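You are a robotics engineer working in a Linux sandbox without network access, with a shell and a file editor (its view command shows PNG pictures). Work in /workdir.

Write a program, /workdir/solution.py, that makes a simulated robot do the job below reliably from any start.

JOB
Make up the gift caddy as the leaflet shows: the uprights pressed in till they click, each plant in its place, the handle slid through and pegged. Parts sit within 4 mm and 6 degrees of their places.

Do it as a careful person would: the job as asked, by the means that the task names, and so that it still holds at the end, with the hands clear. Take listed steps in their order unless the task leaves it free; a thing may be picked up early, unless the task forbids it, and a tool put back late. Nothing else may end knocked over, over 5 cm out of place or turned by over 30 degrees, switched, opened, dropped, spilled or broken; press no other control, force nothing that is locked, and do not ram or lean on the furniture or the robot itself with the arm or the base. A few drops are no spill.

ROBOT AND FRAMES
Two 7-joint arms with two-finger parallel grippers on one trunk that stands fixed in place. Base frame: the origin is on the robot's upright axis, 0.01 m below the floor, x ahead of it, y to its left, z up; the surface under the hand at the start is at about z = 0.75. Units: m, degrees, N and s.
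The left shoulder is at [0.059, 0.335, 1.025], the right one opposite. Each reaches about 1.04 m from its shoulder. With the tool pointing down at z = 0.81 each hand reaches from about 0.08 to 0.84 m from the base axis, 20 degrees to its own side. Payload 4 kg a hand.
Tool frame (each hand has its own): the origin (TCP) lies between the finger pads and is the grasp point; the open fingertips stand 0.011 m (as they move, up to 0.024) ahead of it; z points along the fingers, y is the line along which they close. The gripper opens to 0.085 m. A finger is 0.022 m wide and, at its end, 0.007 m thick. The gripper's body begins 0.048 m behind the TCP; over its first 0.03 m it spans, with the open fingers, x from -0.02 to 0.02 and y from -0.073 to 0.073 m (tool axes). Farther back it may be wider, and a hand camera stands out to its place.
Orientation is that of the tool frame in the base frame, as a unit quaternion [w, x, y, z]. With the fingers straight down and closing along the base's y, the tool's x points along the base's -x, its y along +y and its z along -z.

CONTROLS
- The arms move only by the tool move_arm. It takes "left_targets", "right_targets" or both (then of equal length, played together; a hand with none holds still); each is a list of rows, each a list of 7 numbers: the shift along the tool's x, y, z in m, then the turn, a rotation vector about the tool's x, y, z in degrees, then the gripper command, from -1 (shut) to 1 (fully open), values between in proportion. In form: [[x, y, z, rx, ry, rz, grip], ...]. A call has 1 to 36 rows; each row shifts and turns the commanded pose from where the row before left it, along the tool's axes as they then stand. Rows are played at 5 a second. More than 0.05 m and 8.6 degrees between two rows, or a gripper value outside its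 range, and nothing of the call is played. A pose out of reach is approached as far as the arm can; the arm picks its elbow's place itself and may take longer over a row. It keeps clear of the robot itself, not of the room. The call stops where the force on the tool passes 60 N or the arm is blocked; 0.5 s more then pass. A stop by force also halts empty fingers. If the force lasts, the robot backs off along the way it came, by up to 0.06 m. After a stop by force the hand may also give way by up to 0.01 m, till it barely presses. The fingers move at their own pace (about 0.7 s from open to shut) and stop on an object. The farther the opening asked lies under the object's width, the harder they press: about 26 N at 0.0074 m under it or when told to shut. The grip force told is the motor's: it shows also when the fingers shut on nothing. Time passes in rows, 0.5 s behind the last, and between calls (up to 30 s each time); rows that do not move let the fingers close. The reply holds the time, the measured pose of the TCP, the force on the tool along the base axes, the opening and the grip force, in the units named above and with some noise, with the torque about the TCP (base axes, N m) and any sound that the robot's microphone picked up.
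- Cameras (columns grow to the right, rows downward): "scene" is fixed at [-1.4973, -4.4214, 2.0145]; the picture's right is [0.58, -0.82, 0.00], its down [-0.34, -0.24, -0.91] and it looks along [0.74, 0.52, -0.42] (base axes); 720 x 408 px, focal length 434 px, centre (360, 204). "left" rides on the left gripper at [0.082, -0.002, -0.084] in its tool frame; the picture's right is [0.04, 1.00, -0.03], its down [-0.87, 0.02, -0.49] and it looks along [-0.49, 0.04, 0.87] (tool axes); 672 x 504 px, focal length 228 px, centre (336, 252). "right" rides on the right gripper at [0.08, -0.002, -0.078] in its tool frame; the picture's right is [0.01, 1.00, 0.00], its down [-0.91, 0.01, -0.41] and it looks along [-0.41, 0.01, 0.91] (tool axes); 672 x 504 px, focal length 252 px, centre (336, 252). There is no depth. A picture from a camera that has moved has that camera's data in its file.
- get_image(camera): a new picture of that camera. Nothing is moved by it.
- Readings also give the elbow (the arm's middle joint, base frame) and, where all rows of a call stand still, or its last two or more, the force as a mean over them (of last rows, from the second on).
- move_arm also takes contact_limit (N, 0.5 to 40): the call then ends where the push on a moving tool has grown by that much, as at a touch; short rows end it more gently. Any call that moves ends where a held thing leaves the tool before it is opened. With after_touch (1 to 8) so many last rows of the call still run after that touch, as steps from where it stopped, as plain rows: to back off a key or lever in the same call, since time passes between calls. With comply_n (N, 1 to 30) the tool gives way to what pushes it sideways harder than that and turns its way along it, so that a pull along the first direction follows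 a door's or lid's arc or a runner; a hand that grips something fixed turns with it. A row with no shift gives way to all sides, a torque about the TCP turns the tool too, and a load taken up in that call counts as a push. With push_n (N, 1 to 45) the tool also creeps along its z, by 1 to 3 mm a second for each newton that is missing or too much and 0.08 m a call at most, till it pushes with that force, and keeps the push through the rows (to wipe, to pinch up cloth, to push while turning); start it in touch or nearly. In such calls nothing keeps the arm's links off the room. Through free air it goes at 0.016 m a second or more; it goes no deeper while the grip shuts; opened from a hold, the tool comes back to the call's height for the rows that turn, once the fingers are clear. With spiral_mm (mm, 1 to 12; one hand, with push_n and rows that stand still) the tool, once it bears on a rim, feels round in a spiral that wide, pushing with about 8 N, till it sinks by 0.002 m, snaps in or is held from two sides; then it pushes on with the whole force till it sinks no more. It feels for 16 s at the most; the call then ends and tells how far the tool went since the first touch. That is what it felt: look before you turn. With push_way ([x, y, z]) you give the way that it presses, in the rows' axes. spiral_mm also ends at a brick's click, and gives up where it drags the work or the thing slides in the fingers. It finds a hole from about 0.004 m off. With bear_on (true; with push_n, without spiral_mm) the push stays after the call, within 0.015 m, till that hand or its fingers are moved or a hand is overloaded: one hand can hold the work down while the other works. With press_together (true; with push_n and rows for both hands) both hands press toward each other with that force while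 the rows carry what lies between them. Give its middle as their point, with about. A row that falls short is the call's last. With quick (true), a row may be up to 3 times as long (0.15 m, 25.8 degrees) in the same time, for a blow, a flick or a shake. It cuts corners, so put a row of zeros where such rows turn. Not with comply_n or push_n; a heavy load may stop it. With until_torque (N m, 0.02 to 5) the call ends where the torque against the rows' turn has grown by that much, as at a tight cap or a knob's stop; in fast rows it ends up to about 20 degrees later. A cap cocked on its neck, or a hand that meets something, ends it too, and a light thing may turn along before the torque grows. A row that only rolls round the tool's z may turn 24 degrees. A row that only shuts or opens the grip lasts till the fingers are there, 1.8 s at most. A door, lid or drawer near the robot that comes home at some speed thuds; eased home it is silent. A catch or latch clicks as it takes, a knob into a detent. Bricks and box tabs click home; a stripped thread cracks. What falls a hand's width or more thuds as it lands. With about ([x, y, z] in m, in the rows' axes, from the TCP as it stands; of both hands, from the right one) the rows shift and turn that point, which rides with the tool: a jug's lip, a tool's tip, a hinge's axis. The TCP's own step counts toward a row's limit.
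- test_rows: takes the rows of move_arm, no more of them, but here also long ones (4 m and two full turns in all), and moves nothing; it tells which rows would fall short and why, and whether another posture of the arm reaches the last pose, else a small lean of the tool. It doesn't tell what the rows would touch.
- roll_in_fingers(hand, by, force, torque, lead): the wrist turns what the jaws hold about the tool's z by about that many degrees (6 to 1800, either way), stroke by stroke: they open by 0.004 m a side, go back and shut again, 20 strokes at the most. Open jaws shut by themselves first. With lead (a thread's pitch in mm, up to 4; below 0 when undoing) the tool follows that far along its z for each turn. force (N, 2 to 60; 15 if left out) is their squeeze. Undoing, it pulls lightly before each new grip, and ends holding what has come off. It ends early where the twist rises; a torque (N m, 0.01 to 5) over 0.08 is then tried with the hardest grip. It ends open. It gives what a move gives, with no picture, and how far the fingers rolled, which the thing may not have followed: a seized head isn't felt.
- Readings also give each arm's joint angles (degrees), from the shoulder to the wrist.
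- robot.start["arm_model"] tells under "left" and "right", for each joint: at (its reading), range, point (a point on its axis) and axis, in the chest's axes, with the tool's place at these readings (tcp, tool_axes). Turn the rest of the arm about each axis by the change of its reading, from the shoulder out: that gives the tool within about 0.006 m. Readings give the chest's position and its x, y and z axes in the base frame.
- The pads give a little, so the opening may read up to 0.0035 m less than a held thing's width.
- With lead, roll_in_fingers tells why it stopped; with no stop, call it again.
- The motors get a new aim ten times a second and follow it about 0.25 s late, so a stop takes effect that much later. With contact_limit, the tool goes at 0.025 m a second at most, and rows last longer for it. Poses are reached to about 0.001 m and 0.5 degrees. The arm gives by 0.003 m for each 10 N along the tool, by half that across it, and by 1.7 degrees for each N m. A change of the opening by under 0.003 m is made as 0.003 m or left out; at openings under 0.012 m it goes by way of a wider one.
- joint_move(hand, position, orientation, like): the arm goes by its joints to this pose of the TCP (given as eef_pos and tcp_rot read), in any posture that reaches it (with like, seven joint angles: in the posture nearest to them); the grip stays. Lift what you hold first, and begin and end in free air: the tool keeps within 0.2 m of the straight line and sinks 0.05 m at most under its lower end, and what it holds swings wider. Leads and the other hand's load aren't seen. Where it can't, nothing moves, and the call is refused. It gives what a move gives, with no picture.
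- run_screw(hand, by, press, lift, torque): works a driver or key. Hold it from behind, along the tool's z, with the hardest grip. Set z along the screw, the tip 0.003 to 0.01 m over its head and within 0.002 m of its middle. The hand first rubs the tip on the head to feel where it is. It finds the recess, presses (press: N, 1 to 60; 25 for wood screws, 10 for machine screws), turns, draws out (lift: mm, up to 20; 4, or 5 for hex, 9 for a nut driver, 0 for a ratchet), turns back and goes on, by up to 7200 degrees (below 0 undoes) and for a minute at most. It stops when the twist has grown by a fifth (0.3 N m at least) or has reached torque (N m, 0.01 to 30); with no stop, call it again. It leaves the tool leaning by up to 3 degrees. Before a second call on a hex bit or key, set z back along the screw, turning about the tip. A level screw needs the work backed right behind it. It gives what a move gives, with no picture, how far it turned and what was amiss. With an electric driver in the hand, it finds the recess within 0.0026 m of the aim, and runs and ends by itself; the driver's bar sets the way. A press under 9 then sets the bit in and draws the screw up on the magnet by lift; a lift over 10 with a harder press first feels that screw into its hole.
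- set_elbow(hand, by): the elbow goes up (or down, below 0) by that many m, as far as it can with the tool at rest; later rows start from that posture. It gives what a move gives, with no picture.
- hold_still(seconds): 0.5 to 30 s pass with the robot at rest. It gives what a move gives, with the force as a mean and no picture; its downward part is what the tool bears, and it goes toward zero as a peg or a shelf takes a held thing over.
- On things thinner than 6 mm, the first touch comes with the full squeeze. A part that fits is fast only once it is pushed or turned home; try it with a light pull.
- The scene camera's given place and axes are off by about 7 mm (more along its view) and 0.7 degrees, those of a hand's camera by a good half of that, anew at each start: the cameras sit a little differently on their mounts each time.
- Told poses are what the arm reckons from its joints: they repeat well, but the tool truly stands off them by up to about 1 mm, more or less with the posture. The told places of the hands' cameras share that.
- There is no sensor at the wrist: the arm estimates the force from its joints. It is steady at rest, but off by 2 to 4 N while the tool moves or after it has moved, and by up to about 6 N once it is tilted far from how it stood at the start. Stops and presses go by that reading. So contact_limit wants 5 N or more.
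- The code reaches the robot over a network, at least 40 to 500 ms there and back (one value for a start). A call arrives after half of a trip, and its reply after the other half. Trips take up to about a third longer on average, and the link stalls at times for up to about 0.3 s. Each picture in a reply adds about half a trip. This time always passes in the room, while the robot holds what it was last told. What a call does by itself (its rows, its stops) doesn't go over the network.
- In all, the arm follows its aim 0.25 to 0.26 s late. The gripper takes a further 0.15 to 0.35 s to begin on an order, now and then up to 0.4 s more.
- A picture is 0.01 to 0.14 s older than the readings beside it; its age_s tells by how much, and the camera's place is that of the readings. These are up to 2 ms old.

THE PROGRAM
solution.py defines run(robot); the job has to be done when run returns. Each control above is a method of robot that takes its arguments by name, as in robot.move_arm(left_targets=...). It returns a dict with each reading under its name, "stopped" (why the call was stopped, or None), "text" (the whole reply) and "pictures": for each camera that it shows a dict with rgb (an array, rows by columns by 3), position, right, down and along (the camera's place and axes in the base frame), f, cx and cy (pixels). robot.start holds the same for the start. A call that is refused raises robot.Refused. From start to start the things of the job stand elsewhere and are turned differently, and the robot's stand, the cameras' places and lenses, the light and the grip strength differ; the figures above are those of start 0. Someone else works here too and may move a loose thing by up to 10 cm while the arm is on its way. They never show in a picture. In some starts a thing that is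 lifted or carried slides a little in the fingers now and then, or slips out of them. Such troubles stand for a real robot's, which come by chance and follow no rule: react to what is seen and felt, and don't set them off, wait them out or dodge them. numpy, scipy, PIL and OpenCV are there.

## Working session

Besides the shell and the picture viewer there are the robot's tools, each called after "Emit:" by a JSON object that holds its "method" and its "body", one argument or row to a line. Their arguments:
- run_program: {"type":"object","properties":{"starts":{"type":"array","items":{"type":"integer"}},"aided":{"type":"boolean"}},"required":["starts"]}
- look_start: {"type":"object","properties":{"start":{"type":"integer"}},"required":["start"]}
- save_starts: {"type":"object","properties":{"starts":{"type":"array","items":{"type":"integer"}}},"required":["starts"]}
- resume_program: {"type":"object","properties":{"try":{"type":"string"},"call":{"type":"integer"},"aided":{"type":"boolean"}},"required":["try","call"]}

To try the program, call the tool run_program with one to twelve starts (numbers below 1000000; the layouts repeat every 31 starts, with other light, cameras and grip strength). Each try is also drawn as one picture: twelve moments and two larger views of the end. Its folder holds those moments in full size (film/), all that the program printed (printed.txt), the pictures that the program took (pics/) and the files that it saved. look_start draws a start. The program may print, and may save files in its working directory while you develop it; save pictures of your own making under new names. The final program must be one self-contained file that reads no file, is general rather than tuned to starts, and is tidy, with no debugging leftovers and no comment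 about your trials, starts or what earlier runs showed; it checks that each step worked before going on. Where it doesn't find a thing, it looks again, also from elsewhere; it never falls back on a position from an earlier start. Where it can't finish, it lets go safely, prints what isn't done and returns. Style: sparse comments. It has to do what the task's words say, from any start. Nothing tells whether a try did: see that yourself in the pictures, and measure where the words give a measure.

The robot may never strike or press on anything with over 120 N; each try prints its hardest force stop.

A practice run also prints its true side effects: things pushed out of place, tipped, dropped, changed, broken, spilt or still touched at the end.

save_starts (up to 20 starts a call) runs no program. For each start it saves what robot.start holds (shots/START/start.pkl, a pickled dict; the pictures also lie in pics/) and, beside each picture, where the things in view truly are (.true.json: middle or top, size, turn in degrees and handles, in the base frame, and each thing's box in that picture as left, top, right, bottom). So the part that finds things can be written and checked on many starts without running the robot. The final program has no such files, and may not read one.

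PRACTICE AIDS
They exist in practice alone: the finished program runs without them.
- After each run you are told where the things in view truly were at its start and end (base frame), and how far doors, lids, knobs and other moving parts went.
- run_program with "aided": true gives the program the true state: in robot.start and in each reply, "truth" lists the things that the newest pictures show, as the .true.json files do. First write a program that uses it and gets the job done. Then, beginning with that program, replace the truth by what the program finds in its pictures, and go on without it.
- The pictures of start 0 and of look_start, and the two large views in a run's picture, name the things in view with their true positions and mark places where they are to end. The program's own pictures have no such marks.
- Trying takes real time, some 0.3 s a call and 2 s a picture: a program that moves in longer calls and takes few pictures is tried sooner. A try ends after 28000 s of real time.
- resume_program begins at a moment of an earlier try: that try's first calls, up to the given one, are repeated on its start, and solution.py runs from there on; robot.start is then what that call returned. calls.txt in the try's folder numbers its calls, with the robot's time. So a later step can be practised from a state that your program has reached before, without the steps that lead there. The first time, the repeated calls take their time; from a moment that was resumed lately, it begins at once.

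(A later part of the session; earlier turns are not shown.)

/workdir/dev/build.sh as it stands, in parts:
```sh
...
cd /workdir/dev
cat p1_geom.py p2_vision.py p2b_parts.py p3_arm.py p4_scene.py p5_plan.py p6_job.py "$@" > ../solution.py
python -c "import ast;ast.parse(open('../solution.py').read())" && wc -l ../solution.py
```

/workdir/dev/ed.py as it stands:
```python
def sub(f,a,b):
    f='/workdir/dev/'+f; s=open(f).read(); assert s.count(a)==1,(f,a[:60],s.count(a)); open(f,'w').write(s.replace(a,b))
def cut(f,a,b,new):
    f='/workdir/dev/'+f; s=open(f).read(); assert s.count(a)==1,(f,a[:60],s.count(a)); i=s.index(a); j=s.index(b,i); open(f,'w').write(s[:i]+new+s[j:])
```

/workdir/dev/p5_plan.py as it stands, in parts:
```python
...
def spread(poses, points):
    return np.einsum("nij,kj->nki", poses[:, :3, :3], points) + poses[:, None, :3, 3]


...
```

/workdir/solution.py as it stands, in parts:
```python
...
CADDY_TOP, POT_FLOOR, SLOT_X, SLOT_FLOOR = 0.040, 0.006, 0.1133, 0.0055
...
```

```bash
cd /workdir && sed -n 1,420p solution.py
```

```text
"""Makes up the gift caddy: uprights, plants, handle bar and pegs."""
import itertools
from contextlib import suppress
from copy import copy
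from functools import cached_property, lru_cache

import cv2
import numpy as np
from numpy.linalg import inv
from scipy import ndimage
from scipy.sparse.csgraph import dijkstra
from scipy.spatial import Delaunay
from scipy.spatial.transform import Rotation

HANDS = ("left", "right")
SIDE = {"left": 1, "right": -1}
OTHER = {"left": "right", "right": "left"}
X, Y, Z = np.eye(3)
OPEN = 0.085


# ---------------------------------------------------------------- geometry

def unit(v):
    v = np.asarray(v, float)
    return v / (np.linalg.norm(v, axis=-1, keepdims=True) + 1e-12)


def dist(a, b=0.0):
    return float(np.linalg.norm(np.subtract(a, b)))


def turn(axis, degrees):
    return Rotation.from_rotvec(np.multiply(axis, degrees), degrees=True).as_matrix()


def rotvec(R):
    return Rotation.from_matrix(R).as_rotvec(degrees=True)


def frame(p=(0, 0, 0), R=np.eye(3)):
    T = np.eye(4)
    T[:3, :3], T[:3, 3] = R, p
    return T


def carry(T, points):
    return np.asarray(points) @ T[:3, :3].T + T[:3, 3]


def shifted(T, by):
    return T + np.einsum("...i,j->...ij", np.pad(by, [(0, 0)] * (np.ndim(by) - 1) + [(0, 1)]), (0, 0, 0, 1))


def heading(v):
    return float(np.degrees(np.arctan2(v[1], v[0])))


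def angle(a, b):
    return np.degrees(np.arccos(np.clip(np.sum(unit(a) * unit(b), -1), -1, 1)))


def swing(a, b):
    """The least rotation that takes direction a to b."""
    axis = np.cross(a, b)
    return turn(unit(axis) if dist(axis) > 1e-9 else unit(np.cross(a, (0.3, 0.5, 0.8))), angle(a, b))


def tool_down(yaw, pitch=0.0):
    return turn(Z, yaw) @ turn(Y, -pitch) @ np.diag([-1.0, 1.0, -1.0])


class Solid:
    """A union of rounded boxes and of drums (cylinders about their z)."""

    def __init__(self, centre, axes, half, radius, drum=None):
        self.centre, self.axes = np.reshape(centre, (-1, 3)), np.reshape(axes, (-1, 3, 3))
        self.half, self.radius = np.reshape(half, (-1, 3)), np.reshape(radius, -1)
        self.drum = np.zeros(len(self.radius), bool) if drum is None else np.reshape(drum, -1)

    def __add__(self, other):
        return Solid(*(np.concatenate([a, b]) for a, b in zip(vars(self).values(), vars(other).values())))

    def at(self, T, scale=1.0):
        return Solid(carry(T, self.centre * scale), T[:3, :3] @ self.axes, self.half * scale, self.radius * scale, self.drum)

    def each(self):
        return zip(*vars(self).values())

    def distance(self, points, beyond=0.1):
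        flat = np.reshape(points, (-1, 3))
        best = np.full(len(flat), beyond)
        for c, R, h, r, drum in self.each():
            span = np.abs(R) @ h + r + beyond
            near = np.flatnonzero(np.abs(flat[:, 2] - c[2]) < span[2])
            near = near[(np.abs(flat[near, 0] - c[0]) < span[0]) & (np.abs(flat[near, 1] - c[1]) < span[1])]
            q = np.abs((flat[near] - c) @ R)
            q = np.c_[np.hypot(q[:, 0], q[:, 1]), q[:, 2]] - h[1:] if drum else q - h
            d = np.sqrt((np.maximum(q, 0) ** 2).sum(1)) + np.minimum(q.max(1, initial=-1), 0) - r
            best[near] = np.minimum(best[near], d)
        return best.reshape(np.shape(points)[:-1])

    def hides(self, eye, points, pad=0.0):
        rays = np.reshape(points, (-1, 3)) - eye
        hidden = np.zeros(len(rays), bool)
        for c, R, h, r, drum in self.each() if len(rays) else ():
            o, d = (eye - c) @ R, rays @ R + 1e-12
            a, b = (-h - r - pad - o) / d, (h + r + pad - o) / d
            enter, leave = np.minimum(a, b).max(1), np.maximum(a, b).min(1)
            hit = (enter < leave) & (enter > 0) & (enter < 1)
            if drum or not h[:2].any():
                t = np.clip(-(d[:, :2] @ o[:2]) / (d[:, :2] ** 2).sum(1), enter, np.minimum(leave, 1))
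                hit &= np.linalg.norm(o[:2] + t[:, None] * d[:, :2], axis=1) < h[0] + r + pad
            hidden |= hit
        return hidden.reshape(np.shape(points)[:-1])

    def balls(self, step=0.012):
        """Points along the edges, each with its part's radius."""
        points, radii = [], []
        for c, R, h, r, drum in self.each():
            ticks = [np.linspace(-e, e, int(np.ceil(2 * e / max(step, 0.6 * r))) + 1) for e in h]
            grid = np.array(list(itertools.product(*ticks)))
            grid = grid[(np.abs(grid) >= h - 1e-9).sum(1) >= 2]
            if drum:
                grid[:, :2] = unit(grid[:, :2]) * h[0]
            points.append(grid @ R.T + c)
            radii.append(np.full(len(grid), r))
        return np.concatenate(points), np.concatenate(radii)


NOTHING = Solid([], [], [], [])


def box(low, high, radius=0.0):
    low, high = np.array(low, float), np.array(high, float)
    return Solid((low + high) / 2, np.eye(3), np.abs(high - low) / 2, radius)


def rod(a, b, radius):
    return Solid(np.add(a, b) / 2, swing(Z, np.subtract(b, a)), (0, 0, dist(a, b) / 2), radius)


def drum(radius, low, high):
    return Solid((0, 0, (low + high) / 2), np.eye(3), (radius, radius, (high - low) / 2), 0.0, True)


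def union(solids):
    return sum(solids, NOTHING)


# ---------------------------------------------------------------- the robot's shape and reach

def fingertip(width):
    return float(np.interp(width, [0, 0.03, 0.05, 0.064, 0.075, 0.085], [0.024, 0.0235, 0.021, 0.018, 0.015, 0.011]))


@lru_cache(None)
def fingers(mm):
    w, tip = mm / 2000, fingertip(mm / 1000)
    joint = np.array([np.interp(mm, [0, 30, 64, 85], v) for v in
                      ([0.054, 0.058, 0.062, 0.064], [-0.062, -0.070, -0.082, -0.090])])
    parts = [box((-0.02, -0.031, -0.095), (0.02, 0.031, -0.048))]
    for s in (1, -1):
        def link(a, b, half_x, half_y):
            a, b = np.array([0, s * a[0], a[1]]), np.array([0, s * b[0], b[1]])
            z = unit(b - a)
            return Solid((a + b) / 2, np.c_[X, np.cross(z, X), z], (half_x, half_y, dist(a, b) / 2 + 0.006), 0.0)
        parts += [box((-0.011, s * w, tip - 0.006), (0.011, s * (w + 0.0075), tip)),
                  box((-0.011, s * w, tip - 0.04), (0.011, s * (w + 0.012), tip - 0.006)),
                  link((w + 0.024, tip - 0.049), joint, 0.0135, 0.007),
                  link((w + 0.009, tip - 0.044), (0.0127, -0.083), 0.0195, 0.006)]
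    return union(parts)


HAND_BODY = rod((0, 0, -0.122), (0, 0, -0.27), 0.039)
HAND_FITTINGS = (box((0.07, -0.014, -0.11), (0.092, 0.014, -0.086), 0.01) + rod((0.04, 0, -0.12), (0.07, 0, -0.11), 0.01)
                 + box((0.04, -0.036, -0.158), (0.068, 0.036, -0.138), 0.011) + drum(0.043, -0.11, -0.079))


@lru_cache(None)
def hand_balls(mm, step=0.012):
    return (fingers(mm) + HAND_BODY + HAND_FITTINGS + rod((0, 0, -0.3), (0, 0, -0.32), 0.056)).balls(step)


def hand_solid(width):
    return fingers(round(width * 1000)) + HAND_BODY


UPPER_ARM, FOREARM, WRIST_TO_TCP = 0.420, 0.3135, 0.3095
JOINT_LOW = np.array([-175, -126, -175, 12, -175, -117, -175.0])
JOINT_HIGH = np.array([175, 126, 175, 145, 175, 117, 175.0])
FLANGE = np.diag([-1.0, -1.0, 1.0])


def zyz(a, b, c):
    angles = np.radians(np.broadcast_arrays(a, b, c))
    (ca, cb, cc), (sa, sb, sc) = np.cos(angles), np.sin(angles)
    return np.stack([ca * cb * cc - sa * sc, -ca * cb * sc - sa * cc, ca * sb, sa * cb * cc + ca * sc, ca * cc - sa * cb * sc, sa * sb,
                     -sb * cc, sb * sc, cb], -1).reshape(ca.shape + (3, 3))


def zyz_angles(R, branch):
    a = np.arctan2(branch * R[..., 1, 2], branch * R[..., 0, 2])
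    c = np.arctan2(branch * R[..., 2, 1], -branch * R[..., 2, 0])
    return np.degrees(a), branch * np.degrees(np.arccos(np.clip(R[..., 2, 2], -1, 1))), np.degrees(c)


class Chain:
    """An arm as a ball shoulder, an elbow and a ball wrist. A style is (elbow swivel, wrist branch)."""
    STYLES = np.array(list(itertools.product((-35, -20, -5, 10, 25, 40, 55, 70), (1, -1))), float)

    def __init__(self, side, shoulder):
        self.side, self.shoulder = side, shoulder

    def forward(self, q):
        """Tool poses, elbows and wrists."""
        q, s = np.moveaxis(np.asarray(q, float), -1, 0), self.side
        upper = zyz(-s * q[0], q[1], s * q[2])
        fore = upper @ zyz(0.0, q[3], 0.0)
        R = fore @ zyz(s * q[4], q[5], s * q[6]) @ FLANGE
        elbow = self.shoulder + UPPER_ARM * upper[..., 2]
        wrist = elbow + FOREARM * fore[..., 2]
        T = np.zeros(R.shape[:-2] + (4, 4))
        T[..., :3, :3], T[..., :3, 3], T[..., 3, 3] = R, wrist + WRIST_TO_TCP * R[..., 2], 1
        return T, elbow, wrist

    def inverse(self, T, style):
        """Joint angles; the elbow's is zero where the pose is out of reach."""
        reach = T[..., :3, 3] - WRIST_TO_TCP * T[..., :3, 2] - self.shoulder
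        d = np.clip(np.linalg.norm(reach, axis=-1, keepdims=True), 0.12, UPPER_ARM + FOREARM - 1e-6)
        u, swivel = unit(reach), np.radians(style[..., :1])
        up = unit(Z - u * u[..., 2:])
        out = np.cos(swivel) * up + np.sin(swivel) * self.side * np.cross(up, u)
        along = (UPPER_ARM ** 2 - FOREARM ** 2 + d ** 2) / (2 * d)
        z = (u * along + out * np.sqrt(np.maximum(UPPER_ARM ** 2 - along ** 2, 0))) / UPPER_ARM
        y = np.cross(out, u)
        upper = np.stack([np.cross(y, z), y, z], -1)
        j4 = np.degrees(np.arccos((d[..., 0] ** 2 - UPPER_ARM ** 2 - FOREARM ** 2) / (2 * UPPER_ARM * FOREARM)))
        j1, j2, j3 = zyz_angles(upper, 1)
        fore = upper @ zyz(0.0, j4, 0.0)
        j5, j6, j7 = zyz_angles(np.swapaxes(fore, -1, -2) @ T[..., :3, :3] @ FLANGE, style[..., 1])
        s = self.side
        return np.stack(np.broadcast_arrays(-s * j1, j2, s * j3, j4, s * j5, j6, s * j7), -1)

    def ease(self, q):
        """1 for a posture well clear of the joints' ends and of lock-ups, below 0 for one that won't do."""
        room = (np.minimum(q - JOINT_LOW, JOINT_HIGH - q) - (10, 5, 10, 6, 10, 4, 10)) / (25, 20, 25, 20, 25, 12, 25)
        locks = (np.abs(q[..., [1, 5]]) - 10) / 14
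        return np.minimum(np.minimum(room.min(-1), locks.min(-1)), 1.0)

    def styles(self, ways):
        """For each way (a row of poses) and each style: the joint angles along it, and what that stance is worth."""
        q = self.inverse(ways[:, None], self.STYLES[:, None])
        ease = self.ease(q).min(2)
        ease[np.abs(np.diff(q, axis=2)).max((2, 3), initial=0) > 60] = -1
        worth = ease - np.abs(self.STYLES[:, 0] - 10) / 120 - np.abs(q[:, :, 0, [0, 2, 4]]).sum(2) / 700
        return q, np.where(ease > 0, worth, -np.inf)

    def balls(self, elbow, wrist):
        t = np.linspace(0, 1, 7)[:, None]
        elbow, wrist = elbow[..., None, :], wrist[..., None, :]
        points = np.concatenate([wrist + t * (elbow - wrist), elbow + t[1:5] * (self.shoulder - elbow)], axis=-2)
        return points, np.full(11, 0.056)


def blend(A, B, step=0.04, degrees=7.0):
    """Poses on the straight way from A (left out) to B."""
    spin = rotvec(A[:3, :3].T @ B[:3, :3])
    n = int(max(dist(A[:3, 3], B[:3, 3]) / step, dist(spin) / degrees)) + 1
    t = np.arange(1, n + 1)[:, None] / n
    poses = np.tile(np.eye(4), (n, 1, 1))
    poses[:, :3, :3] = A[:3, :3] @ Rotation.from_rotvec(t * spin, degrees=True).as_matrix()
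    poses[:, :3, 3] = A[:3, 3] + t * (B[:3, 3] - A[:3, 3])
    return poses


# ---------------------------------------------------------------- pictures

class Lens:
    """What is learnt about a hand camera: the error of its mount, its colour cast and the bench's brightness."""

    def __init__(self):
        self.correction, self.cast = np.eye(4), np.zeros(3, np.float32)


def ramp(x, low, high):
    return np.clip((x - low) / (high - low), 0, 1).astype(np.float32)


def opened(image, size):
    """The image without its bright details under that size."""
    return cv2.morphologyEx(image, cv2.MORPH_OPEN, np.ones((size, size)))


def tones(rgb):
    """Redness and blueness against green, and brightness, all as logarithms."""
    c = np.log(rgb.astype(np.float32) + 4)
    return np.stack([c[..., 0] - c[..., 1], c[..., 2] - c[..., 1], c.mean(-1)], -1)


class View:
    """A picture with its camera. `blind` is what of the robot may stand in its way, `focus` the place it was taken for."""

    def __init__(self, lens, picture, told, tool, blind):
        self.lens, self.told, self.tool, self.blind, self.focus = lens, told, tool, blind, tool[:3, 3]
        self.rgb = np.asarray(picture["rgb"], np.uint8)
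        self.f, self.centre = float(picture["f"]), np.array([picture["cx"], picture["cy"]]) - 0.5
        self.size = np.array(self.rgb.shape[1::-1])

    @property
    def camera(self):
        return self.told @ self.lens.correction

    @property
    def eye(self):
        return self.camera[:3, 3]

    def project(self, points):
        q = carry(inv(self.camera), points)
        return np.where(q[..., 2:] > 0.02, q[..., :2] / np.maximum(q[..., 2:], 0.02) * self.f + self.centre, -999.0)

    def rays(self, pixels):
        flat = (pixels - self.centre) / self.f
        return unit(np.concatenate([flat, np.ones_like(flat[..., :1])], -1)) @ self.camera[:3, :3].T

    def on_level(self, pixels, z):
        rays = self.rays(pixels)
        return self.eye + rays * (z - self.eye[2]) / np.minimum(rays[..., 2:], -1e-3)

    def framed(self, pixels, margin=3):
        return ((pixels > margin) & (pixels < self.size - 1 - margin)).all(-1)

    @cached_property
    def clear(self):
        """1 where the robot is not in the picture."""
        u, v = np.meshgrid(*(np.arange(1.5, n, 4) for n in self.size))
        free = ~self.blind.hides(self.eye, self.on_level(np.stack([u, v], -1), 0.7), 0.002)
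        return cv2.erode(cv2.resize(free.astype(np.float32), tuple(self.size)), np.ones((3, 3)))

    @cached_property
    def smooth(self):
        return cv2.GaussianBlur(self.rgb.astype(np.float32), (0, 0), 0.7)

    @cached_property
    def masks(self):
        """How much each pixel looks like each kind of stuff, from 0 to 1."""
        a, b, light = np.moveaxis(tones(self.smooth) - self.lens.cast, -1, 0)
        gloom = opened(light, 7)
        speckle = ramp(opened(-opened(-light, 9) - opened(light, 9), 9), 0.2, 0.34) * ramp(cv2.blur(light, (15, 15)), 0.05, -0.15)
        murk = gloom + 1.3 * (np.clip(b - a, 0.04, 0.3) - 0.28)  # shadows on the bench stay blue, pots are grey
        lit = ramp(light, -1.2, -0.9)
        red = ramp(a, 0.38, 0.55) * ramp(a - b, 0.25, 0.4) * lit
        wood = ramp(a - b, 0.1, 0.2) * ramp(a, -0.05, 0.03) * lit * (1 - red)
        green = ramp(-a, 0.06, 0.13) * ramp(-b, -0.03, 0.03) * ramp(gloom, -1.1, -0.8)
        bench = ramp(b - a, 0.08, 0.16) * ramp(b, -0.03, 0.03) * ramp(murk, -0.65, -0.4)
        pale = ramp(np.hypot(a, b), 0.13, 0.08) * ramp(gloom, -0.4, -0.2)
        bloom = ramp(a, 0.15, 0.3) * ramp(b, -0.02, 0.1)
        plant = -opened(-np.max([ramp(murk, -0.45, -0.7) * (1 - wood) * (1 - green), red, bloom, speckle], 0), 5)
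        paper = pale * ramp(light, 0.15, 0.35)
        return dict(red=red, wood=wood, green=green, bench=bench, other=1 - bench, pale=pale, plant=plant, paper=paper)


def sample(image, pixels):
    flat = np.reshape(pixels, (-1, 2)).astype(np.float32)
    maps = np.pad(flat, ((0, 1024 - len(flat) % 1024), (0, 0))).reshape(-1, 1024, 2)
    values = cv2.remap(image, maps, None, cv2.INTER_LINEAR).reshape((-1,) + image.shape[2:])
    return values[:len(flat)].reshape(np.shape(pixels)[:-1] + image.shape[2:])


def ground(low, high, step, z):
    """A grid of points on a level; x runs down its rows."""
    x, y = np.meshgrid(np.arange(low[0], high[0], step), np.arange(low[1], high[1], step), indexing="ij")
    return np.stack([x, y, np.full_like(x, z)], -1)


BENCH, WIDE, WALL = ((0.28, -0.85), (0.96, 0.58)), ((0.24, -0.95), (1.04, 0.75)), 1.04


def balance(views, table):
    """Finds each camera's cast from the palest things, and its brightness from the bench."""
    for lens in dict.fromkeys(v.lens for v in views):
        own = [v for v in views if v.lens is lens]
        pixels = np.concatenate([cv2.blur(v.rgb, (3, 3))[::4, ::4].reshape(-1, 3) for v in own])
        pale = tones(pixels[pixels.max(1) < 250])
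        pale = pale[pale[:, 2] > np.percentile(pale[:, 2], 93)]
        grid = ground((0.42, -0.65), (0.8, 0.4), 0.01, table)
        bench = np.concatenate([sample(v.rgb, v.project(grid))[sample(v.clear, v.project(grid)) > 0.9] for v in own])
        bench = tones(bench) - np.median(pale, 0) * (1, 1, 0)
        blue = bench[:, 1] - bench[:, 0] >= np.percentile(bench[:, 1] - bench[:, 0], 55)
        lens.cast = np.r_[np.median(pale, 0)[:2], np.median(bench[blue, 2])].astype(np.float32)


# ---------------------------------------------------------------- the kit's shapes, at their nominal size

def edge(p, q, m, n, crease, step):
    """Samples of an edge: point, tangent, both faces' normals, and whether it shows even as a mere crease."""
    count, span = max(int(dist(p, q) / step) + 1, min(int(dist(p, q) / step * 2.5), 8)), np.subtract(q, p)
    return [np.r_[p + span * t, unit(span), m, n, crease] for t in (np.arange(count) + 0.5) / count]


def loft(ring_a, ring_b, ends=(True, True), sides=True, creases=False, step=0.005):
    """The edges between two polygons. Seen from ring_b's side they run anticlockwise round a body, clockwise round a hole."""
    a, b = np.array(ring_a, float), np.array(ring_b, float)
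    axis, walls = unit(b.mean(0) - a.mean(0)), unit(np.cross(np.roll(a, -1, 0) - a, b - a))
    rows = []
    for i in range(len(a)):
        rows += edge(a[i - 1], a[i], walls[i - 1], -axis, False, step) * ends[0]
        rows += edge(b[i - 1], b[i], walls[i - 1], axis, creases, step) * ends[1]
        rows += edge(a[i], b[i], walls[i - 1], walls[i], False, step) * sides
    return np.array(rows)


def oblong(a, b, centre=(0, 0)):
    return np.array([(-a, -b), (a, -b), (a, b), (-a, b)]) + centre


def circle(radius, centre=(0, 0), count=24):
    t = np.arange(count) * 2 * np.pi / count
    return np.c_[np.cos(t), np.sin(t)] * radius * (1 + 3.3 / count ** 2) + centre
```

```bash
cd /workdir && sed -n 1435,1452p solution.py; grep -n "#" solution.py | grep -v "^[0-9]*:# ---" | head -60
```

```text
        ways = np.stack([raised(poses, self.pick_lift), raised(poses, 0.05), poses], 1)
        way, joints, worth = stances(arm, ways, pick_opening(grip, thing.scale), obstacles)
        glancing = (sides[way, 2, :3] @ grip.towards > -0.6) & (grip.past == 0)
        return way, joints, worth - 3 * np.abs(poses[way, 2, 1]) - 5 * glancing

    def puts(self, arm, tool, opening, obstacles):
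        """Stances for setting the thing down with the tool at that pose in its frame, each with how far short it stops."""
        shape, s = self.thing.shape, self.thing.scale
        homes = self.place @ shape.turns
        out = -homes[:, :3, 0] if self.sliding else Z
        out_of_view = self.sliding * 10 * max(np.linalg.norm(spread(homes, [SLOT_X * X]) - arm.shoulder * (1, -1, 1), axis=2).max() - 0.85, 0)
        found = []
        for k, short in enumerate({UPRIGHT: (0,), BAR: (0, 0.038 * s), PEG: (0, 0.017 * s)}.get(shape, (0, 0.016)) if self.seat else (0,)):
            ends = shifted(homes @ tool, short * out)
            run = [shifted(homes @ tool, t * BAR_RUN * s * out) for t in (1, 0.7, 0.4)] if self.sliding else [shifted(ends, self.lift * Z)]
            way, joints, worth = stances(arm, np.stack(run + [raised(ends, self.lift / 2), ends], 1), opening, obstacles)
            found.append((way, joints, worth - k * (4 if shape is PEG else 0.8) - out_of_view, np.full(len(way), short)))
        return [np.concatenate(column) for column in zip(*found)]
350:        murk = gloom + 1.3 * (np.clip(b - a, 0.04, 0.3) - 0.28)  # shadows on the bench stay blue, pots are grey
581:        weight *= behind < WALL if stuff == "wood" else 1  # the brick wall looks like wood
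583:        weight *= behind > 0.21 if stuff == "plant" else 1  # and the robot's stand is as dark as a pot
1345:                for point in near[(np.abs(near) < (*half, 0.015)).all(1), :2]:  # no box takes in a known thing
1714:# ways in which a thing may have slipped in the fingers: mm across, mm down, degrees
1745:    # ---- moving about
1775:    # ---- looking
1851:    # ---- handling
1932:        as_gripped = (arm.pose @ inv(arm.grasp.pose(thing.scale)) - errand.home)[2, 3]  # a plant may have slid down since
2137:    # ---- the order of work
2195:        if self.rig.popped and not self.held:  # an upright may have come out of its catch
```

```bash
cd /workdir/dev && python - <<'E'
from ed import sub
sub('p5_plan.py', """        out_of_view = self.sliding * 10 * max(np.linalg.norm(spread(homes, [SLOT_X * X]) - arm.shoulder * (1, -1, 1), axis=2).max() - 0.85, 0)
""", """        from_viewer = np.linalg.norm(spread(homes, [SLOT_X * X]) - arm.shoulder * (1, -1, 1), axis=2).max()
        out_of_view = self.sliding * 10 * max(from_viewer - 0.85, 0)
""")
E
python final.py && cp p*.py ../solution.py bak/final2/ && cd .. && python -c "import solution; print(solution.run)"; for n in 200 203 206 209 212 214 217 220 223 226 229 232; do echo -n "$n:$((n%31)) "; done; df -h /workdir | tail -1
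```

```text
once: ['__add__']
attrs never read: set()
2241 lines; long: []
[]
<function run at 0x7f5ff1a239c0>
200:14 203:17 206:20 209:23 212:26 214:28 217:0 220:3 223:6 226:9 229:12 232:15 /dev/vda        252G   19G   63G  24% /
```

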